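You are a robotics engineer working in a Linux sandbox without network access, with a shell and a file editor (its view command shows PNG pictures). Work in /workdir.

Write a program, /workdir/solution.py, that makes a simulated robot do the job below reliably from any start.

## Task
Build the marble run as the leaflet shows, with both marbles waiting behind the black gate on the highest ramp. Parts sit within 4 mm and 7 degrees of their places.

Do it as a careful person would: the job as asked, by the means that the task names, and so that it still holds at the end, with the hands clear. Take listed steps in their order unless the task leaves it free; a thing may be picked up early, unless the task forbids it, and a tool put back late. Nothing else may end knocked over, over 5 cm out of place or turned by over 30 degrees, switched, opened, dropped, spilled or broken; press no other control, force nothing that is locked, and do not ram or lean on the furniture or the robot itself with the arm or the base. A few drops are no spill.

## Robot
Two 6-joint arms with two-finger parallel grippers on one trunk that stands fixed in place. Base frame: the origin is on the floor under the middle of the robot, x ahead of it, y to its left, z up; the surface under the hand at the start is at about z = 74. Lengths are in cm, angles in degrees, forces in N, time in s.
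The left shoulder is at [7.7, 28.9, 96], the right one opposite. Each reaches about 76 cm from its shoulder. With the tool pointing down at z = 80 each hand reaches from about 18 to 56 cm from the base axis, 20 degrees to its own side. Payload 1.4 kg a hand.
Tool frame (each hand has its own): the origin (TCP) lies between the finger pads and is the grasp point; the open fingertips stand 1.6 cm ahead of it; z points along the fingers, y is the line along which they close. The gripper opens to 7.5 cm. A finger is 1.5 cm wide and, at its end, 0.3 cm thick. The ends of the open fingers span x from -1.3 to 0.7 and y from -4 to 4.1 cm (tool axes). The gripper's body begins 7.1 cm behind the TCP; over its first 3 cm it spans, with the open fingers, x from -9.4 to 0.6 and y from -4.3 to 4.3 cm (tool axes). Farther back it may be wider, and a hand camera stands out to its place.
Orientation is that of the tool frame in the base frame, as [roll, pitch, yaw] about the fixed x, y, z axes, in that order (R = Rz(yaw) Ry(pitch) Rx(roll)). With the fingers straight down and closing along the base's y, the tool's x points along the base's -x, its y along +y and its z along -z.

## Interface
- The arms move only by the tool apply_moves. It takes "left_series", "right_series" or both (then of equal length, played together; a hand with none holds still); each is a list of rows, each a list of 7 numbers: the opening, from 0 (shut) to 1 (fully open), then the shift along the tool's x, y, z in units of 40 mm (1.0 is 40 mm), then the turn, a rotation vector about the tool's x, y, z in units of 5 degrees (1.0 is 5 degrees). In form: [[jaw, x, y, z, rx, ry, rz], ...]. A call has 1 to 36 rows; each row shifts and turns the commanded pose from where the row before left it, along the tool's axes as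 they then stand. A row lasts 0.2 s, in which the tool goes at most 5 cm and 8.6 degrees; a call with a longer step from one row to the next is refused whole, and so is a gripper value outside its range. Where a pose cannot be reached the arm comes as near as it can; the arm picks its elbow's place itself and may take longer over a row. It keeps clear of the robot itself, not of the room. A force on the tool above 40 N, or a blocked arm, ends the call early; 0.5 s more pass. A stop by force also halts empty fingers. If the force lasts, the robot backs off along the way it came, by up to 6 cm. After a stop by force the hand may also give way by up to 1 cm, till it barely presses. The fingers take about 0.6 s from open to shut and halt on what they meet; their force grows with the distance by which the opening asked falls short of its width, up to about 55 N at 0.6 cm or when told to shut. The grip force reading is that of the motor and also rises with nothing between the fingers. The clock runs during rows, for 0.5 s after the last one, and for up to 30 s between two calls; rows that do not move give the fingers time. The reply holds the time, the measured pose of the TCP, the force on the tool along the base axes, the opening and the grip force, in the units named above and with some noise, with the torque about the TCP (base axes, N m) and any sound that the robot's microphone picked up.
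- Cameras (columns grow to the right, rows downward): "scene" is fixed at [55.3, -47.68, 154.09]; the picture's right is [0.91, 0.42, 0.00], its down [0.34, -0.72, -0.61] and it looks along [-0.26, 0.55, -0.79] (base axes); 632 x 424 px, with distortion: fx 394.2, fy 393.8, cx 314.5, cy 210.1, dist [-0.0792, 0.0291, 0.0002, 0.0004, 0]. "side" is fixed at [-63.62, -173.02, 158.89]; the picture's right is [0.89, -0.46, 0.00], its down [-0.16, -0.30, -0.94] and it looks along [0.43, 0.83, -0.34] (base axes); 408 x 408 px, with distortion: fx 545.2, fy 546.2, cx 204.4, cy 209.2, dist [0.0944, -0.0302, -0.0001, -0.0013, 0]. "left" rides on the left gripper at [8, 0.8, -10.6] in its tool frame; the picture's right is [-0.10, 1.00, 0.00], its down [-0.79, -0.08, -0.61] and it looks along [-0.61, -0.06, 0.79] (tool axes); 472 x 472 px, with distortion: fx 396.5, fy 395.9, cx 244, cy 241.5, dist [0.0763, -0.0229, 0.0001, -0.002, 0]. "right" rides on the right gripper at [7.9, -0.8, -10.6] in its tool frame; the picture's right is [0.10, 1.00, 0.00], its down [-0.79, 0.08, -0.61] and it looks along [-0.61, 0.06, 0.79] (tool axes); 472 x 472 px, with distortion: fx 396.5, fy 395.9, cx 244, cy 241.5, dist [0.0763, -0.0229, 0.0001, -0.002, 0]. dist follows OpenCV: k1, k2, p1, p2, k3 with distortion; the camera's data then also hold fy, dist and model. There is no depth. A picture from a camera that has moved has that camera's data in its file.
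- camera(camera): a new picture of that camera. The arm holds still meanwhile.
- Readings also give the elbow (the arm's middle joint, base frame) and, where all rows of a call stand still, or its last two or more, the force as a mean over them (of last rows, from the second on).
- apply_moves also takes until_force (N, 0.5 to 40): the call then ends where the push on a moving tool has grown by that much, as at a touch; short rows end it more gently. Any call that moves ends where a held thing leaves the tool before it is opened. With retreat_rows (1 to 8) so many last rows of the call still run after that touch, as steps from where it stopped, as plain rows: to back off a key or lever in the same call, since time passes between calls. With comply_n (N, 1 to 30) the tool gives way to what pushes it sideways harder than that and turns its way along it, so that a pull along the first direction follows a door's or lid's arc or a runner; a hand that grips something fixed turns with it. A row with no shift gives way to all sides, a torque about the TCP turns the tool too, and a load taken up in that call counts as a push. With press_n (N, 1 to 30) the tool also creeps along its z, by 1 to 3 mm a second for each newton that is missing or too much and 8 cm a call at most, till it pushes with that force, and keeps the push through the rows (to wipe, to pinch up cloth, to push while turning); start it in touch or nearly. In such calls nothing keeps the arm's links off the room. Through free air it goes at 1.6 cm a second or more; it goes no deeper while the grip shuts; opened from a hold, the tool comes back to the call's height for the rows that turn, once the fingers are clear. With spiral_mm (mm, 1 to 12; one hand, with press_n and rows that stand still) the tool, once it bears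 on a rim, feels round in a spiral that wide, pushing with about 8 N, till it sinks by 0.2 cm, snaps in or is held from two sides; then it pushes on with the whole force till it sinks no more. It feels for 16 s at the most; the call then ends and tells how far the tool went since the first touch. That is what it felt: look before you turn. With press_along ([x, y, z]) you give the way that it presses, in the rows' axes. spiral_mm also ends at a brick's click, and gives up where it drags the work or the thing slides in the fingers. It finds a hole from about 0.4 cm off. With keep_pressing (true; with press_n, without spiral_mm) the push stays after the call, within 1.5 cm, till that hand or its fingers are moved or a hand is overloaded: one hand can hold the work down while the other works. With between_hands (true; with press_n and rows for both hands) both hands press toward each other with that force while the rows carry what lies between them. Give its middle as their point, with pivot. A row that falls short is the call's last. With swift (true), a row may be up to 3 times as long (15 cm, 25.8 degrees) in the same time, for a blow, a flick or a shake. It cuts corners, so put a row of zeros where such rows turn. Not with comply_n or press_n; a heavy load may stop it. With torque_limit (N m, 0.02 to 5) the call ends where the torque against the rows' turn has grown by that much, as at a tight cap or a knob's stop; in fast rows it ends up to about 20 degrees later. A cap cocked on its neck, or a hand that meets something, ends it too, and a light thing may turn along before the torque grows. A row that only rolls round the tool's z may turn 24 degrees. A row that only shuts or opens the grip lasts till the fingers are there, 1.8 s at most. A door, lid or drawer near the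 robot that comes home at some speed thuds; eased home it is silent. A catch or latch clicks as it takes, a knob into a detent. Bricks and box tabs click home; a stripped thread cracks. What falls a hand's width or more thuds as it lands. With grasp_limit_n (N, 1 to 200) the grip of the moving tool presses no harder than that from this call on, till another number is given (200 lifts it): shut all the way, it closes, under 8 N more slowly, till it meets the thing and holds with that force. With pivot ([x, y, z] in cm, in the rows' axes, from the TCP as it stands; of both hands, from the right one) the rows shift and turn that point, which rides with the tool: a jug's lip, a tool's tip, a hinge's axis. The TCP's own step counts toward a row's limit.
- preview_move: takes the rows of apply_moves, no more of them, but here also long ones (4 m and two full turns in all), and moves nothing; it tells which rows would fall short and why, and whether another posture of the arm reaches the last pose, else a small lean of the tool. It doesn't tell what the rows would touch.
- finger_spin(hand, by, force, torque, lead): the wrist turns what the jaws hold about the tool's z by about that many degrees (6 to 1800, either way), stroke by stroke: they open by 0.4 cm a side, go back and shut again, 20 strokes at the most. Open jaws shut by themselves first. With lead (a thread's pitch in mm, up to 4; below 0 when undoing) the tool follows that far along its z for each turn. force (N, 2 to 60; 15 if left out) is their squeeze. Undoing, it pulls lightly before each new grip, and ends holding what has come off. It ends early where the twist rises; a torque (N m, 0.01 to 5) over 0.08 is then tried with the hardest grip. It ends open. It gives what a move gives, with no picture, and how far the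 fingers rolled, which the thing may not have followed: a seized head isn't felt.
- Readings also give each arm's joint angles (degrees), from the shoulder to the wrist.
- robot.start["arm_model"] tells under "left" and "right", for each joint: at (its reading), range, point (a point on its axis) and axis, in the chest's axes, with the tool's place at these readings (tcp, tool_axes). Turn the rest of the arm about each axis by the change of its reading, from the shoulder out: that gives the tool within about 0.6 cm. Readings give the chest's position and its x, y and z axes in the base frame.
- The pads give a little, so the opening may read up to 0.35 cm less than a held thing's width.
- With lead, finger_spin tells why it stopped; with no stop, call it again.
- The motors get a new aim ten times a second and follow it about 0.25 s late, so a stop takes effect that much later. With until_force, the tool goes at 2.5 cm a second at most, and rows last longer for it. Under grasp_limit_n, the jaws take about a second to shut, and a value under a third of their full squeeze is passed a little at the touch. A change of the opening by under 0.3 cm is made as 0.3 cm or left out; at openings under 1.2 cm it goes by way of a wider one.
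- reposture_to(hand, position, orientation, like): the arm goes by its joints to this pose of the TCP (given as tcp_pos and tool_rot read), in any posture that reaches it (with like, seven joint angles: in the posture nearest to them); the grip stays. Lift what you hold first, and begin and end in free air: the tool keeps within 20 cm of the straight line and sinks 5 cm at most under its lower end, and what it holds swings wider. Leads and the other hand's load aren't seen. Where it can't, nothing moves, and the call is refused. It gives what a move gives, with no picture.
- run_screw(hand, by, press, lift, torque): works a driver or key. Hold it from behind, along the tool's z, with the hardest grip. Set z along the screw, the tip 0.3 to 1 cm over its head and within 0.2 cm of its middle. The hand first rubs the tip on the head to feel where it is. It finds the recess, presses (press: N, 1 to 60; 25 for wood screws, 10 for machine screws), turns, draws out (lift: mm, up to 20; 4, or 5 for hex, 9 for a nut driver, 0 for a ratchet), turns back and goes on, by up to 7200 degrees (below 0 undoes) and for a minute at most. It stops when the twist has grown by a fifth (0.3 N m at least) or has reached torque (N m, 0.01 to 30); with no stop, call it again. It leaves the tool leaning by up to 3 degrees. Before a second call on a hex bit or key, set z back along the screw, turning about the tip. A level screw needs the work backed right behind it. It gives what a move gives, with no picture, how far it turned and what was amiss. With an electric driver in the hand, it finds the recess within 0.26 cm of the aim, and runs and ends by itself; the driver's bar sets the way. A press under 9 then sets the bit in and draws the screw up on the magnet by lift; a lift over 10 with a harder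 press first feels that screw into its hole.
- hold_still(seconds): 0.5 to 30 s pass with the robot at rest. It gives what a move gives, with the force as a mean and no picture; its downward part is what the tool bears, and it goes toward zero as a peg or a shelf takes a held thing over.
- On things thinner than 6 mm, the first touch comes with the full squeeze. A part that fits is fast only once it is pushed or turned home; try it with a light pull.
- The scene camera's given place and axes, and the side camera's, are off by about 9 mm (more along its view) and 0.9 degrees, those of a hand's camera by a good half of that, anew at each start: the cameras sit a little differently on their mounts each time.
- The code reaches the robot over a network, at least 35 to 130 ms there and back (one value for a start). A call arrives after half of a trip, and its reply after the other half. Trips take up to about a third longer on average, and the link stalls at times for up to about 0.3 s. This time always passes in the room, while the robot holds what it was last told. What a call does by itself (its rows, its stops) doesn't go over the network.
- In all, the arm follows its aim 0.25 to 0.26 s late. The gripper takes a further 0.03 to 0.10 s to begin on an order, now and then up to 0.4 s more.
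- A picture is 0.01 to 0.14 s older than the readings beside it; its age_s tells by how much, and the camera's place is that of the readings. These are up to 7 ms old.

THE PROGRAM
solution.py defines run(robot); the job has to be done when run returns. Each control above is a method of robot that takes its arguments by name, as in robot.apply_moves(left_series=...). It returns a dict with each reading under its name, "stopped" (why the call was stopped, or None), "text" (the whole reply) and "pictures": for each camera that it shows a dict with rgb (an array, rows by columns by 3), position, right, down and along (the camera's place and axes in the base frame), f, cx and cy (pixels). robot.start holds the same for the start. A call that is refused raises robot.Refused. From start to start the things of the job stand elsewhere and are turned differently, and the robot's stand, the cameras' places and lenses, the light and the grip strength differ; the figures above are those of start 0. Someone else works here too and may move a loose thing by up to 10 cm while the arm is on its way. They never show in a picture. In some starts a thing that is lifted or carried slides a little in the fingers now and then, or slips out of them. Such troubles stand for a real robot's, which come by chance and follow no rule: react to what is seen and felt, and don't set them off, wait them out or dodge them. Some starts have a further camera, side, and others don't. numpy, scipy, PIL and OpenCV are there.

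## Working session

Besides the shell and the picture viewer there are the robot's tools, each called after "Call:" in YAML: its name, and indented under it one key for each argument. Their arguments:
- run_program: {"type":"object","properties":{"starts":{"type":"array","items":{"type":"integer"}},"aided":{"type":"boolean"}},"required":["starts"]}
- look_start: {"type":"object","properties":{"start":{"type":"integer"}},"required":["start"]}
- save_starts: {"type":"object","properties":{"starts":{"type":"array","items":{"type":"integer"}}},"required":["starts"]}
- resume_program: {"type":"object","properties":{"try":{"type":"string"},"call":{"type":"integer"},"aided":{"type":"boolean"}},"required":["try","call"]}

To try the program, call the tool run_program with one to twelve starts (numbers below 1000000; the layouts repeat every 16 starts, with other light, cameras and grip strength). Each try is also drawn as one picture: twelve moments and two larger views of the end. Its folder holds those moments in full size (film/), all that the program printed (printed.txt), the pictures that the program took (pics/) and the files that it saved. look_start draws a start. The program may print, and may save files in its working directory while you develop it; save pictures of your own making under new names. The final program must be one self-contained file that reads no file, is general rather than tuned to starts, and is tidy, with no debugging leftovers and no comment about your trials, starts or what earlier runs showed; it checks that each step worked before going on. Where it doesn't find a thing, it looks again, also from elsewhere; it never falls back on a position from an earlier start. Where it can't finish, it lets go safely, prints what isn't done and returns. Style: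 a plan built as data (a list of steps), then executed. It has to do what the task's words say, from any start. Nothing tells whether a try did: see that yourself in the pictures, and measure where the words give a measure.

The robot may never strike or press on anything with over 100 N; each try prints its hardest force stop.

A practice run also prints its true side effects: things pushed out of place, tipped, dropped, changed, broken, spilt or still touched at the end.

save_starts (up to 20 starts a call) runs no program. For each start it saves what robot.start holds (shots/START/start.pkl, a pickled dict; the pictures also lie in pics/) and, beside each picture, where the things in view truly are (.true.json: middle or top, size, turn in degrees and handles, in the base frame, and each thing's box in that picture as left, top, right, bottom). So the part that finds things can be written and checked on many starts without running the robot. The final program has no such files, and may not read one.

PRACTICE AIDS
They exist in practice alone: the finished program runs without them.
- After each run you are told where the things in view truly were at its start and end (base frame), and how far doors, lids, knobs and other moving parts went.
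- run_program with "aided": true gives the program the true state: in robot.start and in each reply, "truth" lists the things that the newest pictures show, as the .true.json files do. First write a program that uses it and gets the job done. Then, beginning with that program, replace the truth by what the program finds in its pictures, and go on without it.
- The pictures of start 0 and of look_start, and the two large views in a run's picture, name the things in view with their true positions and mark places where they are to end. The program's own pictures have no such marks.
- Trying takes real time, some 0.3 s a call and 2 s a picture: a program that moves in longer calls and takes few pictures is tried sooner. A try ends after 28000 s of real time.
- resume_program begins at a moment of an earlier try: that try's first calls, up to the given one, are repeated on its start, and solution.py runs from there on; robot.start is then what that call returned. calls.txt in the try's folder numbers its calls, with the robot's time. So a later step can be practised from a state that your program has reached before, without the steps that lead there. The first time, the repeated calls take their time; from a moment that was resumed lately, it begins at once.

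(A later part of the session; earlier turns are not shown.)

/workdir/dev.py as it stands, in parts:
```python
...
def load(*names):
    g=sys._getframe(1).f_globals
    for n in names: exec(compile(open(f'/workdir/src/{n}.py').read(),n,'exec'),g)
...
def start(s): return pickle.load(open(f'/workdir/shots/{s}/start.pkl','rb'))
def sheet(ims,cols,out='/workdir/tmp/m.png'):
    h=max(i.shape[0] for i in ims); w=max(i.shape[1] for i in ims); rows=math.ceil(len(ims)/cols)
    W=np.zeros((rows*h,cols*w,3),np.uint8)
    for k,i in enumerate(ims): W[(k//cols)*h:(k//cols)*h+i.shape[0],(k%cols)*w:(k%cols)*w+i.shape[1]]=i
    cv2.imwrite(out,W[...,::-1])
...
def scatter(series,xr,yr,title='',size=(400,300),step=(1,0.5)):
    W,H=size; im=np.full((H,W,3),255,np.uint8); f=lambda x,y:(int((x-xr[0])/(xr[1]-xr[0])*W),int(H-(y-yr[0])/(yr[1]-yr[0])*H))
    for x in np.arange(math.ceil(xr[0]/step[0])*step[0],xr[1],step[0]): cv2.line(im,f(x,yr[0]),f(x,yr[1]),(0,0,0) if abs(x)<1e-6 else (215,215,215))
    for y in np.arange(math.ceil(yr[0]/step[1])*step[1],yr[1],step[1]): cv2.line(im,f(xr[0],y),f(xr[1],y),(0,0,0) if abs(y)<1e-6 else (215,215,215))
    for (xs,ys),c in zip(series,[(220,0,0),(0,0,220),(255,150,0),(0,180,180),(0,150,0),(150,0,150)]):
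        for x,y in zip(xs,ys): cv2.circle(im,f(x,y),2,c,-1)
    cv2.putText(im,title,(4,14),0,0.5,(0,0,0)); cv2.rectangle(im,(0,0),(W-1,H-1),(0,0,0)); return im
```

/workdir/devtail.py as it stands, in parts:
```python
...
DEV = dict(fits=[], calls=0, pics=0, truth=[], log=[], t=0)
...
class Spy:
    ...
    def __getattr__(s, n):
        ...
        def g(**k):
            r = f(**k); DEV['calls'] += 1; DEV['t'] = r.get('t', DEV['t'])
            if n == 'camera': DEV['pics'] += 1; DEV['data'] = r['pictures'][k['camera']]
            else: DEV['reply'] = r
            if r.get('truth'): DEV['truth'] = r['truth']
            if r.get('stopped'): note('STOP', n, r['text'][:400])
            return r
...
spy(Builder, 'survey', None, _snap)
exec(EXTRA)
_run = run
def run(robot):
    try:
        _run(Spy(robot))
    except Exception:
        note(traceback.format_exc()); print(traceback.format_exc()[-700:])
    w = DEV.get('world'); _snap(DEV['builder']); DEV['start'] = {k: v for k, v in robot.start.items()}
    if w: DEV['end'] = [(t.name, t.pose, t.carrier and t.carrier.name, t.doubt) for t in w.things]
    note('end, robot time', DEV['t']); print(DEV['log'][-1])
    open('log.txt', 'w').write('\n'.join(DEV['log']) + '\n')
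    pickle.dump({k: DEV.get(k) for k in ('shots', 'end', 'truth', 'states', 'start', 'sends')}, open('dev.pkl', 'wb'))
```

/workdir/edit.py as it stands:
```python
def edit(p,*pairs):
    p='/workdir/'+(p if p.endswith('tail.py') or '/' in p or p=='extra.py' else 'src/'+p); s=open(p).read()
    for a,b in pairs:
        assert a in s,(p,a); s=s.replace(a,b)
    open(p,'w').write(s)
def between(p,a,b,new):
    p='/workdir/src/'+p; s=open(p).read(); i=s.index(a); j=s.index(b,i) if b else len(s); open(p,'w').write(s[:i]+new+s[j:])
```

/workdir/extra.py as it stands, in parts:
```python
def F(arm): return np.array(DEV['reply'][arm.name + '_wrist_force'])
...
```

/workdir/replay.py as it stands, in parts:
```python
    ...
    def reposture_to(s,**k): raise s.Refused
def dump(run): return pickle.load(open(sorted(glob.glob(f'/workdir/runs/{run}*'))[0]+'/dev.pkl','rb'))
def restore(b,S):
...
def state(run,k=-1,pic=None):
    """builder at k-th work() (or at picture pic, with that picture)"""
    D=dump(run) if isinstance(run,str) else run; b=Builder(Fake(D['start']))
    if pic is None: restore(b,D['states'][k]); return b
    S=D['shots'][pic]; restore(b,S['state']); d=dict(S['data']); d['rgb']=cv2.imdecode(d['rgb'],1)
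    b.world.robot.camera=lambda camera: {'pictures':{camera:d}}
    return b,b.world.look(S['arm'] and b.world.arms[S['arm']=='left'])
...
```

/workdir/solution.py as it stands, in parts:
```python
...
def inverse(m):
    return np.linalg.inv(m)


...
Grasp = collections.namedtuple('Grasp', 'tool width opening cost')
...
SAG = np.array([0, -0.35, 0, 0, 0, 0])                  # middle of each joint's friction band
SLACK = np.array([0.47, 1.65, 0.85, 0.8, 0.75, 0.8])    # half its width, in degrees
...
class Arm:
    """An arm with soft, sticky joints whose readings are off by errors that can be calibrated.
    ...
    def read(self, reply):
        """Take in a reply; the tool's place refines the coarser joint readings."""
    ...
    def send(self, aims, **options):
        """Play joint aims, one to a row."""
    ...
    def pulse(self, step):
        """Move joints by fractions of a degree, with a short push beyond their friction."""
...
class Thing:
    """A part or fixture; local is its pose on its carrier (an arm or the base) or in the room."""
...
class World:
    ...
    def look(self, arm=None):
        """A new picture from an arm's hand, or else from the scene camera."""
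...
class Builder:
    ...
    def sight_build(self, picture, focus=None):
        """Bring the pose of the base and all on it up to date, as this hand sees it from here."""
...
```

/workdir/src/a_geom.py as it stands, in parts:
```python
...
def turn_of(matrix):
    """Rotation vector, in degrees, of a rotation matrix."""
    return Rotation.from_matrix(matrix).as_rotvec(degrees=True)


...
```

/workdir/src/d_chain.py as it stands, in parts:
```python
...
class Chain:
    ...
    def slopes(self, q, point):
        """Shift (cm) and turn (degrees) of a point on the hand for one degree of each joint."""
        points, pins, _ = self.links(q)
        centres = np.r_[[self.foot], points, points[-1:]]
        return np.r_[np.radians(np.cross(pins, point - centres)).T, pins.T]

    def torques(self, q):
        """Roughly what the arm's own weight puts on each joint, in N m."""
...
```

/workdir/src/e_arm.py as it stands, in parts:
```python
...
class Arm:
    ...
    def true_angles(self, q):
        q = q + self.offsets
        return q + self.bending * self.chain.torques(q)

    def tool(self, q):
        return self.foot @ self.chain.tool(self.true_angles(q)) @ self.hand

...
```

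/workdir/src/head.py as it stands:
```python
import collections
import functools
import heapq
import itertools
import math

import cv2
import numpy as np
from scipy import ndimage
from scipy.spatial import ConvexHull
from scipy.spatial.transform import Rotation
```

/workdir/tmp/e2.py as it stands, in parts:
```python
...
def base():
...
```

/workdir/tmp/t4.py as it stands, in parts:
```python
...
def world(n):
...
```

```bash
cd /workdir; sed -n '/WORK cup/,$p' runs/014_start0/log.txt | cut -c1-230 | grep -v "^  \|Traceback" | sed 's/np.float64//g; s/  */ /g'
```

```text
[34c 13p 34s] WORK cup
[34c 13p 35s] route cup [ 32.84 -22.87 76.5 ] [('take', 'right', (1.3), [-0.2, 0.0, 2.3], [0.0, 0.0, -1.0]), ('put', 'right', (1.1), [-0.2, 0.0, 2.3], [0.0, 0.0, -1.0])]
[35c 13p 35s] follow right [-0.08 0.35 0.15 -0.07 -0.69 0.34]
[37c 14p 35s] loose cup [ 32.71 -22.73 76.62] 0.73/163 [-0.13 0.14 0.12 0.46 0.19 -0.01]
[39c 15p 35s] loose cup [ 32.69 -22.65 76.66] 0.73/163 [-0.02 0.08 0.04 0.44 0.2 -0. ]
[41c 15p 35s] pulse [ 0.22 -0.15 -0.08 0.08 0.1 -0.14] -> [ 0.36 -0.75 -0.02 0.01 0.13 -0.1 ] K [0.47 1.65 0.85 0.8 0.75 0.8 ]
[42c 15p 35s] pulse [-0.32 0.31 0.17 -0.09 -0.33 -0.29] -> [-0.76 0.62 0.59 -0.31 -0.43 -0.5 ] K [0.47 1.65 0.85 0.8 0.75 0.84]
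[43c 15p 35s] pulse [ 0.53 -0.28 -0.21 -0.15 0.25 0.19] -> [ 1.1 -0.51 -0.39 -0.29 0.4 0.5 ] K [0.28 1.41 0.89 0.62 0.72 0.8 ]
[44c 15p 35s] pulse [-0.5 0.18 0.12 0.24 -0.04 -0.08] -> [-1.15 0.3 0.48 0.09 -0.07 -0.1 ] K [0.23 1.51 0.61 0.86 0.67 0.67]
[44c 15p 35s] trim False 4 [ 0.06 0.12 0.11 0.07 -0.11 0.41] -> [0.15 0.4 0.13 0.02 0.09 0.65]
[45c 15p 35s] grip 0 6.02
[47c 16p 35s] held 0.62/142 [ 0.04 0.03 0.02 -0.13 -0.05 -0.04] sd [0.02 0.02 0.22]
[47c 16p 35s] WORK cup
[47c 16p 35s] route cup [ 32.24 -22.92 80.97] [('put', 'right', (1.3), [-0.4, -0.0, 2.2], [-0.0, -0.0, -1.0])]
[49c 16p 36s] follow right [-0.04 -0.18 -0.21 0.73 -0.04 0.04]
[50c 17p 36s] held 0.65/142 [-0.01 0. 0.01 0.01 -0.1 -0.01] sd [0.01 0.02 0.22]
[50c 17p 36s] build 0.81/227 [-0.06 0.06 0.02 0.04 -0.03 0.06] sd [0.01 0.01 0.02]
[52c 18p 36s] held 0.66/142 [ 0. -0. -0. 0. -0.01 0. ] sd [0.01 0.02 0.21]
[52c 18p 36s] build 0.72/177 [ 0.07 -0.02 0.01 -0.2 0.26 -0.01] sd [0.01 0.01 0.02]
[53c 18p 36s] pulse [-0.11 -0. -0.05 -0.29 0.13 -0.09] -> [-0.06 -0.02 0.08 -0.5 0.02 -0.1 ] K [0.14 1.31 0.77 0.51 0.6 0.65]
[54c 18p 36s] pulse [-0.05 0. -0.02 0.12 0.11 0.04] -> [0.02 0.08 0.15 0.11 0.09 0.1 ] K [0.2 1.46 0.86 0.98 0.69 0.56]
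[55c 18p 36s] pulse [-0.05 -0. -0.04 -0.1 0.05 -0.07] -> [-0.04 -0.05 0.09 -0.08 -0.02 -0.09] K [0.29 1.31 0.86 0.33 0.7 0.63]
[56c 18p 36s] pulse [-0.01 -0. -0.04 -0.08 0.05 0.02] -> [ 0.07 -0.04 0.04 -0.19 0.21 -0. ] K [0.3 1.31 0.94 0.34 0.75 0.51]
[56c 18p 36s] trim True 4 [ 0.2 -0.04 0. -0.22 0.06 -0.1 ] -> [-0.01 -0.02 0. -0.21 0.65 -0.18]
[57c 19p 36s] held 0.66/142 [-0.01 0.01 0.01 -0.13 -0.04 -0.01] sd [0.01 0.02 0.21]
[57c 19p 36s] build 0.69/176 [-0.01 -0.04 -0. 0.22 -0.19 -0. ] sd [0.01 0.01 0.02]
[58c 19p 36s] pulse [-0.09 0. -0. 0.09 -0.07 0.07] -> [-0.06 0.03 0.27 0.11 -0.01 0.1 ] K [0.3 1.46 0.99 0.99 0.66 0.51]
[59c 19p 36s] pulse [-0.04 -0. -0.03 -0.21 -0.07 -0.06] -> [-0.05 -0.04 0.12 -0.22 0.01 -0.1 ] K [0.35 1.31 0.99 0.25 0.7 0.61]
[60c 19p 36s] pulse [ 0. 0. -0.03 -0.09 -0.09 0.04] -> [ 0.03 -0. 0.01 0.01 -0.01 0. ] K [0.14 1.46 0.99 0.25 0.77 0.48]
[61c 19p 36s] pulse [-0.02 -0. -0.03 -0.11 -0.08 0.04] -> [ 0.03 -0.01 0.2 -0.29 -0.18 0.1 ] K [0.35 1.31 0.99 0.33 0.84 0.51]
[62c 19p 36s] pulse [-0.07 -0. -0.02 0.01 0.06 -0.07] -> [-0.05 -0.04 0.25 -0.04 -0.02 -0. ] K [0.35 1.31 0.99 0.98 0.63 0.58]
[63c 19p 36s] pulse [-0.03 -0. -0.04 -0.15 0.06 -0.09] -> [ 0.02 -0.02 0.02 -0.17 -0.01 -0.09] K [0.39 1.31 0.99 0.24 0.69 0.63]
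[64c 19p 36s] pulse [-0.05 0. -0.03 -0. 0.07 0.01] -> [-0.03 0. 0.02 0.02 0.11 0.1 ] K [0.39 1.46 1.02 0.24 0.74 0.47]
[64c 19p 36s] trim True 7 [-0.02 -0.07 0. -0.04 0.33 -0.19] -> [ 0.04 0.01 0. -0.21 0.43 0. ]
[65c 19p 36s] height 0.16 F [3.2 1.6 0.4] band [-0.02 0.18 -0.31 0.3 0.01 0.1 ]
[66c 19p 36s] follow right [ 0.02 -0.75 0.35 0.13 0.03 -0.08]
[66c 19p 36s] height -0.04 F [-3.8 -1.9 0.5] band [-0.02 0.4 -0.35 -0.13 -0.03 0.08]
[68c 19p 36s] grip 7.5 7.49
[69c 19p 36s] follow right [ 0.03 0.8 1. -0.54 0.09 -0.01]
[70c 20p 36s] build 0.82/291 [-0.03 -0.02 0.04 -0.06 0.01 -0.02] sd [0.01 0.01 0.02]
[70c 20p 36s] CHECK cup 0.76/136 [-0.01 0.02 -0.04 0.46 0.27 -0. ] true on base [6.05 6.64 1. ] yaw -31 tilt 0 mine [5.99 6.61 1.36] base [41.3, -2.3] -94.0
[70c 20p 36s] WORK blue post
[70c 20p 37s] route blue post [ 37.12 -30.62 77.32] [('take', 'right', (1.8), [-0.0, 0.0, 2.2], [-0.2, 0.0, -1.0]), ('put', 'right', (0.4), [-0.0, 0.0, 2.2], [-0.2, 0.0, -1.0])]
[71c 20p 37s] follow right [ 0.54 -1.01 -0.35 0.66 0.21 0.29]
[72c 20p 37s] follow right [ 0.43 0.23 -0.09 0.47 0.73 0.49]
[73c 21p 37s] loose blue post [ 36.37 -30.36 77.58] 0.66/148 [-0.74 0.27 0.26 -0.19 -0.56 -2.02]
[75c 22p 37s] loose blue post [ 36.47 -30.31 77.92] 0.82/148 [ 0.09 0.05 0.34 -0.03 -0.2 0.61]
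[77c 22p 38s] pulse [ 0.08 -0.14 -0.09 -0. 0.07 0.16] -> [ 0.19 -0.67 0.01 -0. 0.1 -0. ] K [0.14 1.31 1.02 0.24 0.71 0.47]
[78c 22p 38s] pulse [-0.4 0.21 0.09 -0.12 -0.53 -0.22] -> [-0.78 0.2 0.1 0. -0.71 -0.1 ] K [0.42 1.46 0.37 0.24 0.76 0.63]
[79c 22p 38s] pulse [ 0.26 0.01 -0.02 -0.11 -0.02 -0.22] -> [ 0.55 0.04 -0.04 -0.04 0.01 -0.01] K [0.14 1.47 1.09 0.33 0.61 0.72]
[80c 22p 38s] pulse [-0.19 0.02 -0.01 -0.06 0.14 -0.09] -> [-0.13 -0.01 0.03 0.02 0.02 0.01] K [0.18 1.47 1.09 0.38 0.69 0.9 ]
[80c 22p 38s] trim False 4 [ 0.1 0.04 0.12 0.41 -0.08 -0.09] -> [ 0.07 -0.05 0.02 -0.23 0.12 -0.06]
[81c 22p 38s] grip 0 1.9
[83c 23p 38s] held 0.60/101 [-0.02 0.04 -0. 0.27 0.19 0.08] sd [0.04 0.06 0.25]
[83c 23p 38s] WORK blue post
[83c 23p 38s] route blue post [ 36.32 -30.33 82.25] [('put', 'right', (0.5), [0.0, -0.0, 2.2], [-0.2, 0.0, -1.0])]
[84c 23p 38s] follow right [ 0.01 -0.51 0.66 -0.93 -0.31 -0.11]
[87c 24p 38s] held 0.56/101 [-0.01 -0. 0.02 0.03 0.2 0.16] sd [0.04 0.06 0.26]
[87c 24p 38s] build 0.78/398 [-0.04 -0.08 -0.07 0.04 0.34 -0.11] sd [0.01 0.01 0.01]
[89c 25p 38s] held 0.57/101 [-0.02 0.01 0.03 -0.33 0.1 0.15] sd [0.04 0.05 0.25]
[89c 25p 39s] build 0.77/335 [ 0.04 -0.06 0.02 -0.06 0. 0.05] sd [0.01 0.01 0.01]
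[90c 25p 39s] pulse [-0.3 -0. 0.02 0.17 -0.05 -0.5 ] -> [-0.36 0.02 -0.03 0.06 -0.02 -0.6 ] K [0.26 1.07 0.36 0.98 0.61 0.97]
[91c 25p 39s] pulse [ 0.02 -0. 0.02 0.14 -0.11 0.04] -> [ 0.03 0. 0.01 0.01 -0.11 0.1 ] K [0.14 1.07 0.36 1.07 0.64 0.59]
[92c 25p 39s] pulse [-0.02 -0. 0.02 0.13 -0.02 -0.07] -> [ 0. -0.01 0.01 0.02 -0. -0.2 ] K [0.19 1.07 0.36 1.18 0.64 0.89]
[93c 25p 39s] pulse [-0.03 0. 0.02 0.1 -0.02 0.11] -> [-0.01 -0.01 0.02 0.13 0.01 0.1 ] K [0.19 1.47 0.36 1.27 0.64 0.54]
[93c 25p 39s] trim True 4 [ 0.05 -0.24 0. 0.1 0.24 0.23] -> [ 0.01 0.01 0. 0.14 -0.12 0. ]
[94c 26p 39s] held 0.55/101 [ 0.01 -0.01 -0.02 -0.01 -0.08 0. ] sd [0.04 0.05 0.28]
[94c 26p 39s] build 0.74/337 [-0.08 0.16 0. -0.01 -0.12 0.15] sd [0.01 0.01 0.01]
[95c 26p 39s] pulse [ 0.24 -0. 0. -0.09 0.01 0.11] -> [ 0.39 -0.04 0.05 -0.12 0.01 0.1 ] K [0.14 1.07 0.36 0.45 0.79 0.55]
[96c 26p 39s] pulse [-0.11 -0. 0. -0.02 0.08 0.05] -> [-0.08 -0. 0.01 0.01 -0.01 0. ] K [0.19 1.07 0.36 0.42 0.79 0.56]
[97c 26p 39s] pulse [-0.04 -0. 0. -0.03 0.07 0.04] -> [ 0.05 0.02 -0.02 0.07 0.02 -0.01] K [0.22 1.07 0.36 0.42 0.86 0.6 ]
[98c 26p 39s] pulse [-0.08 0. 0. -0.08 0.06 0.05] -> [-0.04 0.01 0.03 -0.08 0.07 0.01] K [0.34 1.47 0.36 0.42 0.9 0.64]
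[98c 26p 39s] trim True 4 [-0.06 0.17 0. 0.06 -0.25 0.16] -> [ 0.02 -0.01 0. 0.08 -0.1 -0.07]
[99c 27p 39s] held 0.57/101 [-0. 0. 0.01 -0.05 0.06 0.09] sd [0.04 0.05 0.25]
[99c 27p 39s] build 0.76/332 [ 0.05 -0.06 -0.02 0.04 0.04 -0.06] sd [0.01 0.01 0.01]
[100c 27p 39s] pulse [-0.13 -0. 0.01 -0.06 -0.02 -0.08] -> [-0.05 0.01 -0.01 -0.02 0.02 -0.01] K [0.38 1.07 0.36 0.43 0.64 0.79]
[101c 27p 39s] pulse [-0.09 -0. 0.01 -0.03 -0.04 -0.07] -> [-0.04 -0.02 0.04 0.06 0.02 0.01] K [0.49 1.07 0.36 0.46 0.64 0.85]
[102c 27p 39s] pulse [-0.05 -0. 0. -0.11 -0.06 -0.09] -> [-0.04 0. -0. -0. -0.12 0. ] K [0.56 1.07 0.36 0.46 0.68 0.91]
[103c 27p 39s] pulse [-0.03 0. 0. -0.11 0.02 -0.11] -> [ 0.11 -0.06 0.05 -0.31 0. -0.1 ] K [0.57 1.47 0.36 0.55 0.89 0.98]
[104c 27p 39s] pulse [-0.13 0. 0.02 0.14 0.04 0. ] -> [-0.12 0.04 -0.06 0.41 0.1 0. ] K [0.57 1.47 0.36 1.25 0.89 0.68]
[105c 27p 39s] pulse [-0.01 -0. -0. -0.19 -0.06 -0. ] -> [-0.02 -0.02 0.06 -0.33 -0.09 -0.01] K [0.58 1.07 1.09 0.38 0.63 0.99]
[105c 27p 39s] trim True 6 [ 0.07 -0.06 0. 0.19 -0.12 -0.03] -> [-0.03 -0.02 0. 0.02 -0.03 0.04]
[106c 27p 39s] height 2.14 F [ 0.4 -0.8 0.9] band [ 0.05 0.03 0.06 -0.09 -0.07 -0. ]
[107c 27p 39s] follow right [ 0.29 -2.01 -1.91 4.2 1.09 0.01]
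[107c 27p 39s] height 1.97 F [ 4.1 5. 10.1] band [-0.29 1.66 1.91 -4.2 -1.09 -0.01]
[109c 27p 39s] grip 3.6 3.62
[110c 27p 39s] follow right [-0.01 0.83 0.07 0.04 -0.02 0.4 ]
[111c 28p 39s] build 0.71/439 [-0.05 0. 0.08 0.06 0.05 -0.04] sd [0.01 0.01 0.01]
[111c 28p 39s] CHECK blue post 0.30/90 [ 0.1 0.12 0.06 -0.33 0.65 0.19] true on base [ 3.77 -0.84 0.7 ] yaw 0 tilt 92 mine [ 5.88 -0.9 0.56] base [41.3, -2.3] -94.0
[111c 28p 39s] WORK ramp on the blue post
[111c 28p 39s] route ramp [37.15 26.62 78.77] [('take', 'left', (0.4), [-5.1, 0.0, 4.5], [0.2, 0.0, -1.0]), ('put', 'left', (0.2), [-5.1, 0.0, 4.5], [0.2, 0.0, -1.0])]
[112c 28p 39s] follow right [-0.81 -1.3 0.09 0.59 -0.69 -0.4 ]
[114c 29p 40s] loose ramp [36.97 26.46 78.86] 0.74/412 [-0.18 -0.16 0.09 0.47 -0.12 0.09]
[116c 30p 40s] loose ramp [36.94 26.47 78.85] 0.69/407 [-0.02 0.01 -0.02 0.47 -0.02 -0.04]
[118c 30p 40s] pulse [ 0.01 -0.14 -0.06 0.19 0.11 -0.19] -> [-0.04 -1.02 -0. 0.01 0.13 -0.2 ] K [0.47 1.65 0.85 0.8 0.75 0.8 ]
[119c 30p 40s] pulse [-0.05 0.51 0.32 -0.16 -0.2 -0.18] -> [ 0.02 1. 0.59 -0.51 -0.01 -0.2 ] K [0.47 1.65 0.85 0.8 0.75 0.79]
[120c 30p 40s] pulse [ 0.09 -0.37 -0.24 0.17 0.1 0.21] -> [ 0.13 -0.89 -0.24 0.64 0.08 0.41] K [0.47 1.41 0.89 0.95 0.74 0.8 ]
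[121c 30p 40s] pulse [-0.13 0.31 0.14 -0.52 -0.13 -0.37] -> [-0.14 0.12 0.19 -0.82 -0.08 -0.41] K [0.57 1.43 0.67 0.56 0.9 0.77]
[121c 30p 40s] trim False 4 [ 0.02 0.03 0.1 0.1 -0.19 -0.27] -> [-0.15 -0.02 -0.11 -0.02 0.8 0.1 ]
[122c 30p 40s] grip 0 3.74
[124c 31p 40s] held 0.65/373 [ 0.01 0. 0.03 0.98 -0.39 0.65] sd [0.01 0.02 0.1 ]
[124c 31p 40s] WORK ramp on the blue post
[124c 31p 41s] route ramp [36.84 26.49 83.26] [('put', 'left', (0.6), [-5.0, -0.0, 4.6], [0.2, 0.0, -1.0])]
[127c 32p 41s] held 0.71/373 [ 0.01 -0. -0.01 0.06 0.04 -0.04] sd [0.01 0.02 0.1 ]
[127c 32p 41s] build 0.72/169 [ 0.05 0.01 -0.05 -0.17 -0.25 0.04 -0. -0. 0. -0. 0. 0. ] sd [0.02 0.02 0.03]
[129c 33p 41s] held 0.71/373 [-0.01 0. 0. -0.19 -0.02 0.07] sd [0.01 0.02 0.09]
[129c 33p 41s] build 0.75/119 [-0.01 -0.01 0.03 -0.04 -0.15 -0.06 0. 0. 0. 0. 0. 0. ] sd [0.02 0.02 0.03]
[130c 33p 41s] pulse [-0.1 -0. 0.01 -0.08 0. -0.08] -> [ 0.01 -0.01 0.12 -0.06 -0. -0. ] K [0.56 1.18 0.63 0.32 0.76 0.74]
[131c 33p 41s] pulse [-0.11 0. 0. -0.11 0.01 -0.08] -> [-0.02 -0.04 0.11 -0.13 0.01 0. ] K [0.71 1.52 0.63 0.34 0.76 0.81]
[132c 33p 41s] pulse [-0.09 -0. 0. -0.07 -0. -0.09] -> [-0.05 -0.01 0.07 -0.03 -0.02 -0.09] K [0.83 1.18 0.63 0.32 0.94 0.88]
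[133c 33p 41s] pulse [-0.04 0. 0. -0.09 0. -0.01] -> [-0.01 -0.02 0.18 -0.41 0. 0.1 ] K [0.87 1.52 0.63 0.35 0.76 0.88]
[134c 33p 41s] pulse [-0.04 -0. 0.02 0.17 -0. -0.11] -> [-0.15 0.08 0.29 0.11 -0.08 -0.2 ] K [0.93 1.18 0.63 0.71 0.94 0.88]
[135c 33p 41s] pulse [ 0.1 -0. -0.01 -0.14 0.02 0.05] -> [ 0.23 -0.01 0.02 -0.16 -0.01 0.1 ] K [0.42 1.18 0.89 0.24 0.76 0.64]
[136c 33p 41s] pulse [-0.12 0. 0. -0.01 0.08 -0.02] -> [-0.25 -0.06 0.12 -0.1 0.08 0. ] K [0.77 1.52 0.63 0.24 0.76 0.8 ]
[137c 33p 41s] pulse [ 0.12 0. 0. -0. -0.03 -0.04] -> [ 0.32 0.02 0.11 -0. 0.03 -0. ] K [0.24 1.52 0.63 0.24 0.94 0.8 ]
[138c 33p 41s] pulse [-0.17 -0. -0.01 -0.08 0.01 -0.01] -> [-0.09 -0.05 0.07 0. -0.01 0. ] K [0.6 1.18 0.89 0.24 0.75 0.82]
[139c 33p 41s] pulse [-0.08 -0. -0.01 -0.13 -0. -0.02] -> [-0.12 0.03 0.13 -0.39 -0.09 -0. ] K [0.7 1.18 0.89 0.3 0.94 0.82]
[139c 33p 41s] trim False 10 [ 0.09 0.04 0. -0.29 -0.23 -0.02] -> [-0.04 0.06 0. 0.2 0.08 -0.04]
[140c 33p 41s] height 1.66 F [-1.1 0.8 -0.7] band [-0.05 -0.08 -0.27 0.12 -0.08 -0.01]
[141c 33p 41s] follow left [ 0.01 -0.89 -0.58 1.39 0.01 0.1 ]
[141c 33p 41s] height 0.49 F [ 5.2 -6.4 5.4] band [-0.01 0.54 0.58 -1.39 -0.01 -0.1 ]
[143c 33p 41s] grip 5.1 5.14
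[144c 33p 41s] follow left [-0.04 0.97 0.03 0.15 -0.03 0.2 ]
[145c 34p 42s] build 0.73/298 [-0.01 -0.01 0.02 -0.1 0.03 -0.04] sd [0.02 0.02 0.03]
[145c 34p 42s] CHECK ramp on the blue post 0.13/514 [ 0.08 0.08 0.21 0.58 -0.37 6.22] true on base [14.45 -1.7 -1.5 ] yaw 94 tilt 156 mine [ 5.87 -1.39 4.82] base [41.3, -2.3] -94.0
[145c 34p 42s] WORK green post
[145c 34p 42s] route green post [ 40.29 -22.87 80.03] [('take', 'right', (1.4), [-0.2, 0.0, 4.0], [0.0, 0.0, -1.0]), ('put', 'right', (0.1), [-0.2, 0.0, 4.0], [0.0, 0.0, -1.0])]
[146c 34p 42s] follow left [-0.41 -0.91 -0.1 -0.39 0.11 -0.6 ]
[147c 34p 42s] follow right [ 0.13 -0.08 0.21 -0.54 -0.71 0.5 ]
[148c 35p 42s] loose green post [ 40.29 -22.81 80.16] 0.61/164 [ 0.01 0.06 0.14 -0.39 -0.16 1.42]
[150c 36p 43s] loose green post [ 40.26 -22.55 79.82] 0.47/158 [-0.03 0.26 -0.34 0.1 -0.23 -2.38]
<run_path>.Trouble: the way to the green post is not as planned

[150c 36p 43s] end, robot time 333.0
```

```bash
cd /workdir; python3 view.py 014 3 2.6 24:all@90,160,290,400 27:all@90,160,290,400 28:none@90,160,290,400
```

```text
24; right; blue  0.56/101; base+cup 0.78/398
27; right; blue  0.57/101; base+cup 0.76/332
28; right
```

View /workdir/tmp/m.png

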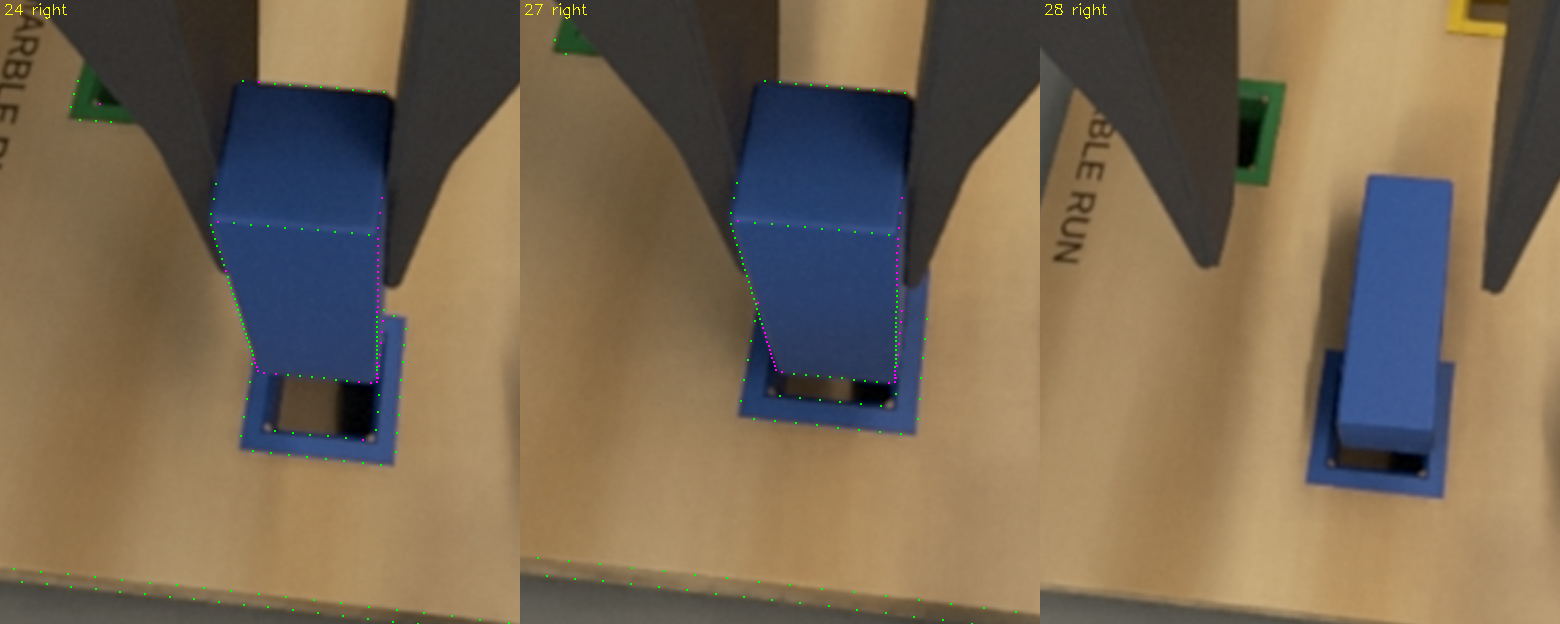

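```bash
cd /workdir; cat > build.py <<'EOF'
"""build.py [final] | [resume RUN K(work index)|pN(picture)] [exp FILE]"""
import sys,glob,pickle,base64,zlib
import numpy as np
parts=['src/head.py']+sorted(glob.glob('src/[a-z]_*.py')); A=sys.argv
s='\n\n'.join(open(p).read().rstrip('\n')+'\n' for p in parts)
if 'final' not in A:
    extra=open('extra.py').read()
    if 'resume' in A:
        run,k=A[A.index('resume')+1:][:2]; run=sorted(glob.glob(f'runs/{run}*'))[0]; D=pickle.load(open(run+'/dev.pkl','rb'))
        S=D['shots'][int(k[1:])]['state'] if k[0]=='p' else next(x for x in D['states'][::-1] if x['call']==int(k))
        st=dict(D['start']); st['pictures']={n:dict(p,rgb=np.zeros((8,8,3),np.uint8)) for n,p in st['pictures'].items()}; st.pop('truth',None)
        extra+='\nimport base64, zlib\nRESUME = pickle.loads(zlib.decompress(base64.b64decode(%r)))\n'%base64.b64encode(zlib.compress(pickle.dumps((st,S))))+open('resume.py').read()
        print('resume',run[5:],'call',S['call'])
    if 'exp' in A: extra+='\n'+open(A[A.index('exp')+1]).read()
    s+=open('devtail.py').read().replace('exec(EXTRA)',extra)
open('solution.py','w').write(s); compile(s,'solution.py','exec'); print(len(s.splitlines()),'lines')
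EOF
cat > resume.py <<'EOF'
_init = Builder.__init__
def _resumed(b, robot):
    st, S = RESUME; robot.start = st; keep = Arm.resync; Arm.resync = lambda a: None
    _init(b, robot); Arm.resync = keep; DEV['calls'], DEV['pics'] = S['call'], S['pic']; DEV['start'] = st
    w = b.world; w.things = [Thing(t['name'], w.kinds[t['name']], t['local']) for t in S['things']]
    for t, d in zip(w.things, S['things']):
        c = d['carrier']; vars(t).update(d); t.carrier = None if c is None else w.things[c] if isinstance(c, int) else w.arms[c == 'left']
    for a, d in zip(w.arms, S['arms']): vars(a).update(d); a.grasp = a.grasp and Grasp(*a.grasp)
    b.built = {k: w.things[i] for k, i in S['built'].items()}; DEV['builder'] = b; DEV['world'] = w
Builder.__init__ = _resumed
Builder.survey = lambda b: None
EOF
python3 - <<'EOF'
from edit import *
edit('devtail.py',("DEV['start'] = {k: v for k, v in robot.start.items()}","DEV.setdefault('start', dict(robot.start))"))
EOF
cat > tmp/x1.py <<'EOF'
def run(robot):
    b = Builder(robot); w = b.world; arm = w.arms[0]; base = b.built['base']; rnd = np.random.default_rng(1); DEV['exp'] = []
    arm.stiction = np.array([SLACK, SLACK]); q0 = arm.q.copy()
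    def see(tag):
        p = w.look(arm); b.sight_build(p)
        DEV['exp'].append((tag, arm.q, arm.aim, inverse(base.pose) @ arm.pose, base.pose, F(arm) if 'reply' in DEV else None))
    see('start')
    for k in range(40):
        j = 0 if k < 16 else [4, 3, 2, 1][(k - 16) // 6]
        s = np.eye(6)[j] * rnd.uniform(0.05, 0.3) * (rnd.choice([-1, 1]) if abs(arm.q[j] - q0[j]) < 0.4 else np.sign(q0[j] - arm.q[j]))
        arm.pulse(s); see(s)
    for d in (0.3, -0.3, 0.3, 0, -0.3, 0):
        arm.send([arm.q + SAG + np.eye(6)[0] * d] * 2); see(np.eye(6)[0] * d)
EOF
sed -i "s/'start', 'sends')/'start', 'sends', 'exp')/" devtail.py; python3 build.py resume 014 p24 exp tmp/x1.py; sed -n 85,90p runs/014_start0/calls.txt | cut -c1-100
```

```text
resume 014_start0 call 87
2169 lines
85 211.9 s apply_moves
86 214.9 s apply_moves
87 214.9 s camera
88 217.6 s apply_moves
89 217.7 s camera
90 219.2 s apply_moves
```

Call:
resume_program:
  try: "014_start0"
  call: 87
  aided: true

```text
start 0: the program ran to its end; ended at 284 s after 93 calls; force stops 0; side effects: mr post blue is still touched; picture: runs/015_start0/film.png
truly, at the start (base frame, cm): marble run base middle [41.3, -2.3, 75.5], turned -94.0 degrees; catch cup middle [31.9, -22.5, 76.3], turned -93.0 degrees; red post middle [45.4, -22.8, 83.2], turned -93.0 degrees; wooden ramp middle [24.0, 22.4, 78.4], turned -71.0 degrees; yellow post middle [45.0, -30.3, 81.4], turned -93.0 degrees; wooden ramp middle [30.1, 24.5, 78.4], turned -71.0 degrees; green post middle [39.4, -22.4, 79.6], turned -93.0 degrees; wooden ramp middle [36.1, 26.6, 78.4], turned -71.0 degrees; blue post middle [35.7, -30.2, 77.8], turned 119.0 degrees; wooden ramp middle [43.7, 23.7, 78.1], turned -68.0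 degrees; start gate middle [31.5, -30.5, 76.7], turned -93.0 degrees; glass marble middle [21.9, -11.6, 75.2], turned 93.0 degrees; glass marble middle [24.3, -28.1, 76.3], turned -93.0 degrees; ramp board middle [32.3, 25.3, 75.6], turned -71.0 degrees; post board middle [34.2, -26.2, 75.1], turned -93.0 degrees; marble run leaflet middle [66.9, 4.3, 87.3], turned -95.0 degrees
truly, at the end (base frame, cm): marble run base middle [41.3, -2.3, 75.5], turned -94.0 degrees; catch cup middle [47.5, -8.8, 78.0], turned -125.0 degrees; red post middle [45.4, -22.8, 83.2], turned -93.0 degrees; wooden ramp middle [24.0, 22.4, 78.4], turned -71.0 degrees; yellow post middle [45.0, -30.3, 81.4], turned -93.0 degrees; wooden ramp middle [30.1, 24.5, 78.4], turned -71.0 degrees; green post middle [39.4, -22.4, 79.6], turned -93.0 degrees; wooden ramp middle [36.1, 26.6, 78.4], turned -71.0 degrees; blue post middle [38.9, -8.8, 82.7], turned 87.0 degrees; wooden ramp middle [43.7, 23.7, 78.1], turned -68.0 degrees; start gate middle [31.5, -30.5, 76.7], turned -93.0 degrees; glass marble middle [21.9, -11.6, 75.2], turned 93.0 degrees; glass marble middle [24.3, -28.1, 76.3], turned -93.0 degrees; post board middle [34.2, -26.2, 75.1], turned -93.0 degrees; marble run leaflet middle [66.9, 4.3, 87.3], turned -95.0 degrees; ramp board middle [32.3, 25.3, 75.6], turned -71.0 degrees
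[180c 71p 8s] end, robot time 284.0
```

```bash
cd /workdir; cat > tmp/x1a.py <<'EOF'
import sys; sys.path.insert(0,'/workdir')
from replay import *
D=dump('015'); b=state(D); arm=b.world.arms[0]; E=D['exp']; B=E[0][4]
prev=None
for tag,q,aim,rel,_,F in E:
    T=B@rel; M=arm.tool(q); at=M[:3,3]
    err=np.r_[T[:3,3]-M[:3,3],turn_of(T[:3,:3]@M[:3,:3].T)]
    J=arm.chain.slopes(arm.true_angles(q),at); W=np.r_[1/.015,1/.015,1/.02,1/.08,1/.08,1/.08]
    dq=np.linalg.lstsq(np.r_[J*W[:,None],np.eye(6)/0.3],np.r_[err*W,np.zeros(6)],rcond=None)[0]
    if prev is not None:
        j=np.abs(tag).argmax(); print(f'j{j+1} ask {tag[j]:+.2f} read',(q-prev).round(2),'aim-q %+.2f'%(aim-q)[j],'err',err[:3].round(2),'dq',dq.round(2))
    prev=q
EOF
python3 tmp/x1a.py | sed 's/  */ /g'
```

```text
j1 ask +0.18 read [ 0.39 -0.06 0.18 -0.05 0.1 -0.01] aim-q -0.21 err [-0.01 -0.01 -0.02] dq [-0.03 0.01 0.02 -0.02 -0.06 0.03]
j1 ask +0.09 read [ 0.11 -0.01 0.07 -0.03 -0. -0. ] aim-q -0.03 err [ 0.03 -0.08 -0.02] dq [-0.14 0. 0.02 -0. -0.06 0.03]
j1 ask -0.29 read [-0.48 0.01 -0.07 0.03 -0.01 0.01] aim-q +0.19 err [ 0.04 -0.14 -0.04] dq [-0.22 0.02 0.07 -0.01 -0.05 0.04]
j1 ask +0.13 read [ 0.12 0.04 0.01 0.08 -0.01 -0. ] aim-q +0.01 err [ 0.05 -0.08 -0.02] dq [-0.16 -0. 0.03 -0.06 -0.04 0.04]
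j1 ask -0.26 read [-0.25 -0.03 0.09 -0.09 0.02 -0. ] aim-q -0.01 err [ 0.02 -0.06 -0.01] dq [-0.1 -0.01 0.03 -0.02 -0.05 0.05]
j1 ask +0.15 read [ 0.19 -0.04 0.17 -0.01 0.01 -0. ] aim-q -0.04 err [ 0.05 -0.08 -0.03] dq [-0.17 0.02 0.01 -0.03 -0.07 0.05]
j1 ask +0.06 read [ 0.03 -0.01 0.04 -0.06 -0.01 0.01] aim-q +0.03 err [ 0.05 -0.11 -0.02] dq [-0.19 0.01 0.01 0.01 -0.05 0.04]
j1 ask +0.24 read [ 0.37 -0.05 0.11 -0.02 0.01 -0. ] aim-q -0.13 err [-0.02 0.01 -0.03] dq [ 0.01 0.02 0.03 -0.01 -0.05 0.04]
j1 ask -0.13 read [-0.04 0.05 -0.04 0.09 -0.02 0. ] aim-q -0.09 err [-0.03 0.03 -0.03] dq [ 0.04 -0.01 0.08 -0.08 -0.05 0.03]
j1 ask -0.25 read [-0.31 0.02 0.13 0.02 0. 0. ] aim-q +0.07 err [ 0.07 -0.09 -0.02] dq [-0.18 -0. 0.02 -0.07 -0.04 0.03]
j1 ask +0.13 read [ 0.1 -0.07 0.17 -0.05 -0. -0.01] aim-q +0.03 err [ 0.06 -0.13 -0.05] dq [-0.21 0.03 0.07 -0.07 -0.04 0.04]
j1 ask +0.16 read [ 0.18 -0.01 0.03 0.04 0.01 0. ] aim-q -0.02 err [ 0.06 -0.1 -0.06] dq [-0.19 0.03 0.07 -0.11 -0.05 0.03]
j1 ask -0.15 read [-0.12 0.01 0.17 -0.04 0.01 -0.01] aim-q -0.03 err [ 0.01 -0.03 -0.04] dq [-0.06 0.02 0.04 -0.06 -0.05 0.05]
j1 ask -0.10 read [-0.04 0. 0.24 0.04 -0.03 0.01] aim-q -0.06 err [ 0.01 -0.01 -0.03] dq [-0.03 0.01 0.05 -0.1 -0.03 0.03]
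j1 ask -0.12 read [-0.03 -0.02 0.19 -0. 0.02 -0. ] aim-q -0.08 err [-0.01 0. -0.05] dq [-0. 0.01 0.08 -0.1 -0.03 0.04]
j1 ask +0.12 read [ 0.17 -0.05 0.16 -0.11 0.02 -0. ] aim-q -0.05 err [ 0.04 -0.1 -0.04] dq [-0.17 0.02 0.04 -0.04 -0.05 0.04]
j5 ask -0.17 read [-0.03 0.04 -0.07 0.1 -0.23 0.01] aim-q +0.06 err [ 0.03 -0.07 -0.04] dq [-0.13 0.01 0.07 -0.09 -0.05 0.04]
j5 ask +0.29 read [ 0.03 -0.03 0.1 -0.08 0.13 -0. ] aim-q +0.16 err [ 0.04 -0.08 -0.03] dq [-0.16 0.02 0.02 -0.05 -0.08 0.03]
j5 ask -0.23 read [-0.04 0.02 0.09 0.07 -0.33 0. ] aim-q +0.10 err [ 0.06 -0.05 -0.03] dq [-0.13 0.01 0.01 -0.11 -0.04 0.03]
j5 ask +0.12 read [ 0.04 -0.02 0.03 -0.05 0.12 0. ] aim-q -0.00 err [ 0.06 -0.07 -0.03] dq [-0.17 0.01 0.01 -0.08 -0.08 0.02]
j5 ask -0.09 read [ 0.04 -0.03 0.04 -0.01 -0.03 0. ] aim-q -0.06 err [ 0.08 -0.1 -0.03] dq [-0.21 0.03 0. -0.07 -0.06 0.02]
j5 ask +0.18 read [-0.01 -0. 0. 0.01 0.1 0. ] aim-q +0.08 err [ 0.07 -0.09 -0.04] dq [-0.2 0.02 0.02 -0.09 -0.07 0.02]
j4 ask -0.08 read [-0.02 -0.03 0.06 -0.12 0.02 -0.01] aim-q +0.04 err [ 0.06 -0.07 -0.03] dq [-0.17 0.03 -0.01 -0.06 -0.09 0.03]
j4 ask +0.24 read [-0.06 0.08 -0.07 0.24 -0.02 0.01] aim-q -0.00 err [ 0.06 -0.02 -0.02] dq [-0.11 -0.02 0.03 -0.14 -0.08 0.01]
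j4 ask +0.20 read [ 0.01 -0.01 0.04 0.05 0. -0.01] aim-q +0.16 err [ 0.07 -0.02 -0.02] dq [-0.11 -0.02 0.02 -0.15 -0.07 0.02]
j4 ask +0.06 read [ 0. -0.03 0.03 -0.01 -0.01 0. ] aim-q +0.07 err [ 0.07 -0.02 -0.03] dq [-0.11 0.01 0. -0.15 -0.06 0.02]
j4 ask +0.18 read [ 0. 0.02 -0.04 0.21 0.01 0. ] aim-q -0.03 err [ 0.07 -0.03 -0.03] dq [-0.12 0. 0.03 -0.16 -0.07 0.02]
j4 ask -0.07 read [ 0.05 -0.08 0.23 -0.18 0.02 -0. ] aim-q +0.11 err [ 0.05 -0.07 -0.05] dq [-0.16 0.04 0.02 -0.07 -0.07 0.04]
j3 ask -0.21 read [ 0.05 0.04 -0. 0.07 -0.03 0. ] aim-q -0.21 err [ 0.06 -0.12 -0.05] dq [-0.21 0.01 0.09 -0.1 -0.05 0.02]
j3 ask -0.26 read [-0.01 -0. 0. 0.01 0. 0. ] aim-q -0.27 err [ 0.06 -0.11 -0.05] dq [-0.19 0.01 0.07 -0.1 -0.05 0.03]
j3 ask -0.20 read [-0.01 0. -0. -0. 0.01 -0. ] aim-q -0.20 err [ 0.05 -0.09 -0.04] dq [-0.18 0. 0.08 -0.1 -0.06 0.03]
j3 ask -0.12 read [ 0.02 -0.04 0.05 -0.02 -0. -0. ] aim-q -0.17 err [ 0.07 -0.09 -0.04] dq [-0.19 0.03 0.03 -0.09 -0.06 0.03]
j3 ask -0.26 read [ 0.01 0.03 -0.06 0.03 -0.01 0. ] aim-q -0.20 err [ 0.06 -0.1 -0.04] dq [-0.2 -0. 0.08 -0.11 -0.05 0.02]
j3 ask -0.18 read [-0.06 -0.01 -0.02 -0.02 0.03 -0.01] aim-q -0.16 err [ 0.06 -0.04 -0.02] dq [-0.13 0. -0.01 -0.1 -0.07 0.04]
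j2 ask +0.18 read [-0. 0.02 0.03 0.02 -0. 0. ] aim-q -0.19 err [ 0.07 -0.03 -0.01] dq [-0.13 -0.02 0. -0.12 -0.08 0.03]
j2 ask +0.09 read [ 0.01 -0. 0.01 0.01 -0. 0. ] aim-q -0.26 err [ 0.07 -0.03 -0.02] dq [-0.13 -0.02 0.01 -0.12 -0.07 0.04]
j2 ask -0.25 read [-0.01 -0.1 -0. -0. 0. -0. ] aim-q -0.51 err [ 0.06 -0.04 -0.02] dq [-0.13 -0.01 0.03 -0.12 -0.08 0.03]
j2 ask +0.25 read [ 0.01 0.02 0.02 0. -0.01 0. ] aim-q -0.12 err [ 0.07 -0.04 -0.01] dq [-0.14 -0.03 0.03 -0.13 -0.07 0.02]
j2 ask +0.10 read [-0.03 0.04 -0.02 0.02 0.02 -0. ] aim-q -0.30 err [ 0.05 -0.02 -0.01] dq [-0.1 -0.06 0.05 -0.14 -0.08 0.04]
j2 ask +0.10 read [ 0.02 -0.07 0.12 -0. -0.01 0. ] aim-q -0.19 err [ 0.06 -0.04 -0.04] dq [-0.13 0. 0.04 -0.15 -0.07 0.03]
j1 ask +0.30 read [ 0.1 -0.01 0.01 0.02 -0. 0. ] aim-q +0.20 err [ 0.1 -0.09 -0.05] dq [-0.22 0.02 0.02 -0.16 -0.07 0.03]
j1 ask -0.30 read [-0.18 0. -0.01 -0.01 -0.01 0. ] aim-q -0.12 err [ 0.03 0.01 -0.05] dq [-0.04 0.01 0.04 -0.16 -0.06 0.03]
j1 ask +0.30 read [ 0.13 -0. 0.01 0.01 -0.01 0. ] aim-q +0.17 err [ 0.09 -0.07 -0.04] dq [-0.18 0.02 0.03 -0.15 -0.05 0.02]
j1 ask +0.00 read [-0.04 -0.01 -0. 0.01 0.02 -0. ] aim-q +0.04 err [ 0.07 -0.04 -0.05] dq [-0.14 0.03 0.02 -0.16 -0.06 0.03]
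j1 ask -0.30 read [-0.14 0. -0.02 -0.03 0.02 -0.01] aim-q -0.16 err [-0. 0.03 -0.05] dq [ 0. 0.02 0.06 -0.14 -0.08 0.05]
j1 ask +0.00 read [ 0.06 -0.03 0.04 -0.04 -0.02 -0. ] aim-q -0.06 err [ 0.02 -0.01 -0.05] dq [-0.06 0.04 0.03 -0.11 -0.06 0.03]
```

```bash
cd /workdir; cat > tmp/f1.py <<'EOF'
import sys; sys.path.insert(0,'/workdir')
from replay import *
R=[[] for j in range(6)]
for run in sys.argv[1:]:
    D=dump(run); b=state(D); A={a.name:a for a in b.world.arms}
    for name,q0,aim0,aims,q1,F,c in D['sends']:
        if len(aims)<6: continue
        a=A[name]; tau=a.chain.torques(q1)
        for j in range(6):
            # direction of the last few cm
            d=aims[-4,j]-aims[max(-len(aims),-7),j]
            lead=aims[-2,j]-aims[-1,j]
            if abs(q1[j]-q0[j])>1.0 and abs(d)>0.15 and lead*d>0 and abs(aims[-2,j]-q1[j])<3.5: R[j].append((tau[j],np.sign(lead),aims[-2,j]-q1[j],name=='left',abs(d)))
ims=[]
for j in range(6):
    X=np.array(R[j]); S=[(X[(X[:,1]==s)&(X[:,3]==l),0],X[(X[:,1]==s)&(X[:,3]==l),2]) for s,l in ((1,0),(-1,0),(1,1),(-1,1))]
    r=(X[:,0].min()-.1,X[:,0].max()+.1); ims.append(scatter(S,r,(-3,3),f'j{j+1} tau {r[0]:.1f}..{r[1]:.1f}',(380,300)))
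    for s in (1,-1):
        Y=X[X[:,1]==s]; M=np.c_[np.ones(len(Y)),Y[:,0]]; c=np.linalg.lstsq(M,Y[:,2],rcond=None)[0]; print(j+1,s,len(Y),c,np.std(Y[:,2]-M@c).round(2))
sheet(ims,3)
EOF
python3 tmp/f1.py 014
```

```text
1 1 12 [0.49 0.  ] 0.1
1 -1 14 [-0.49  0.  ] 0.43
2 1 24 [0.51 0.09] 0.19
2 -1 24 [-0.34 -0.14] 0.22
3 1 25 [-0.03  0.16] 0.25
3 -1 21 [ 0.58 -0.41] 0.34
4 1 17 [0.93 0.01] 0.25
4 -1 25 [-0.74 -0.29] 0.37
5 1 7 [ 0.83 -0.4 ] 0.13
5 -1 11 [-0.66 -1.96] 0.42
6 1 11 [ 0.95 -6.55] 0.17
6 -1 17 [-0.71 -6.53] 0.39
```

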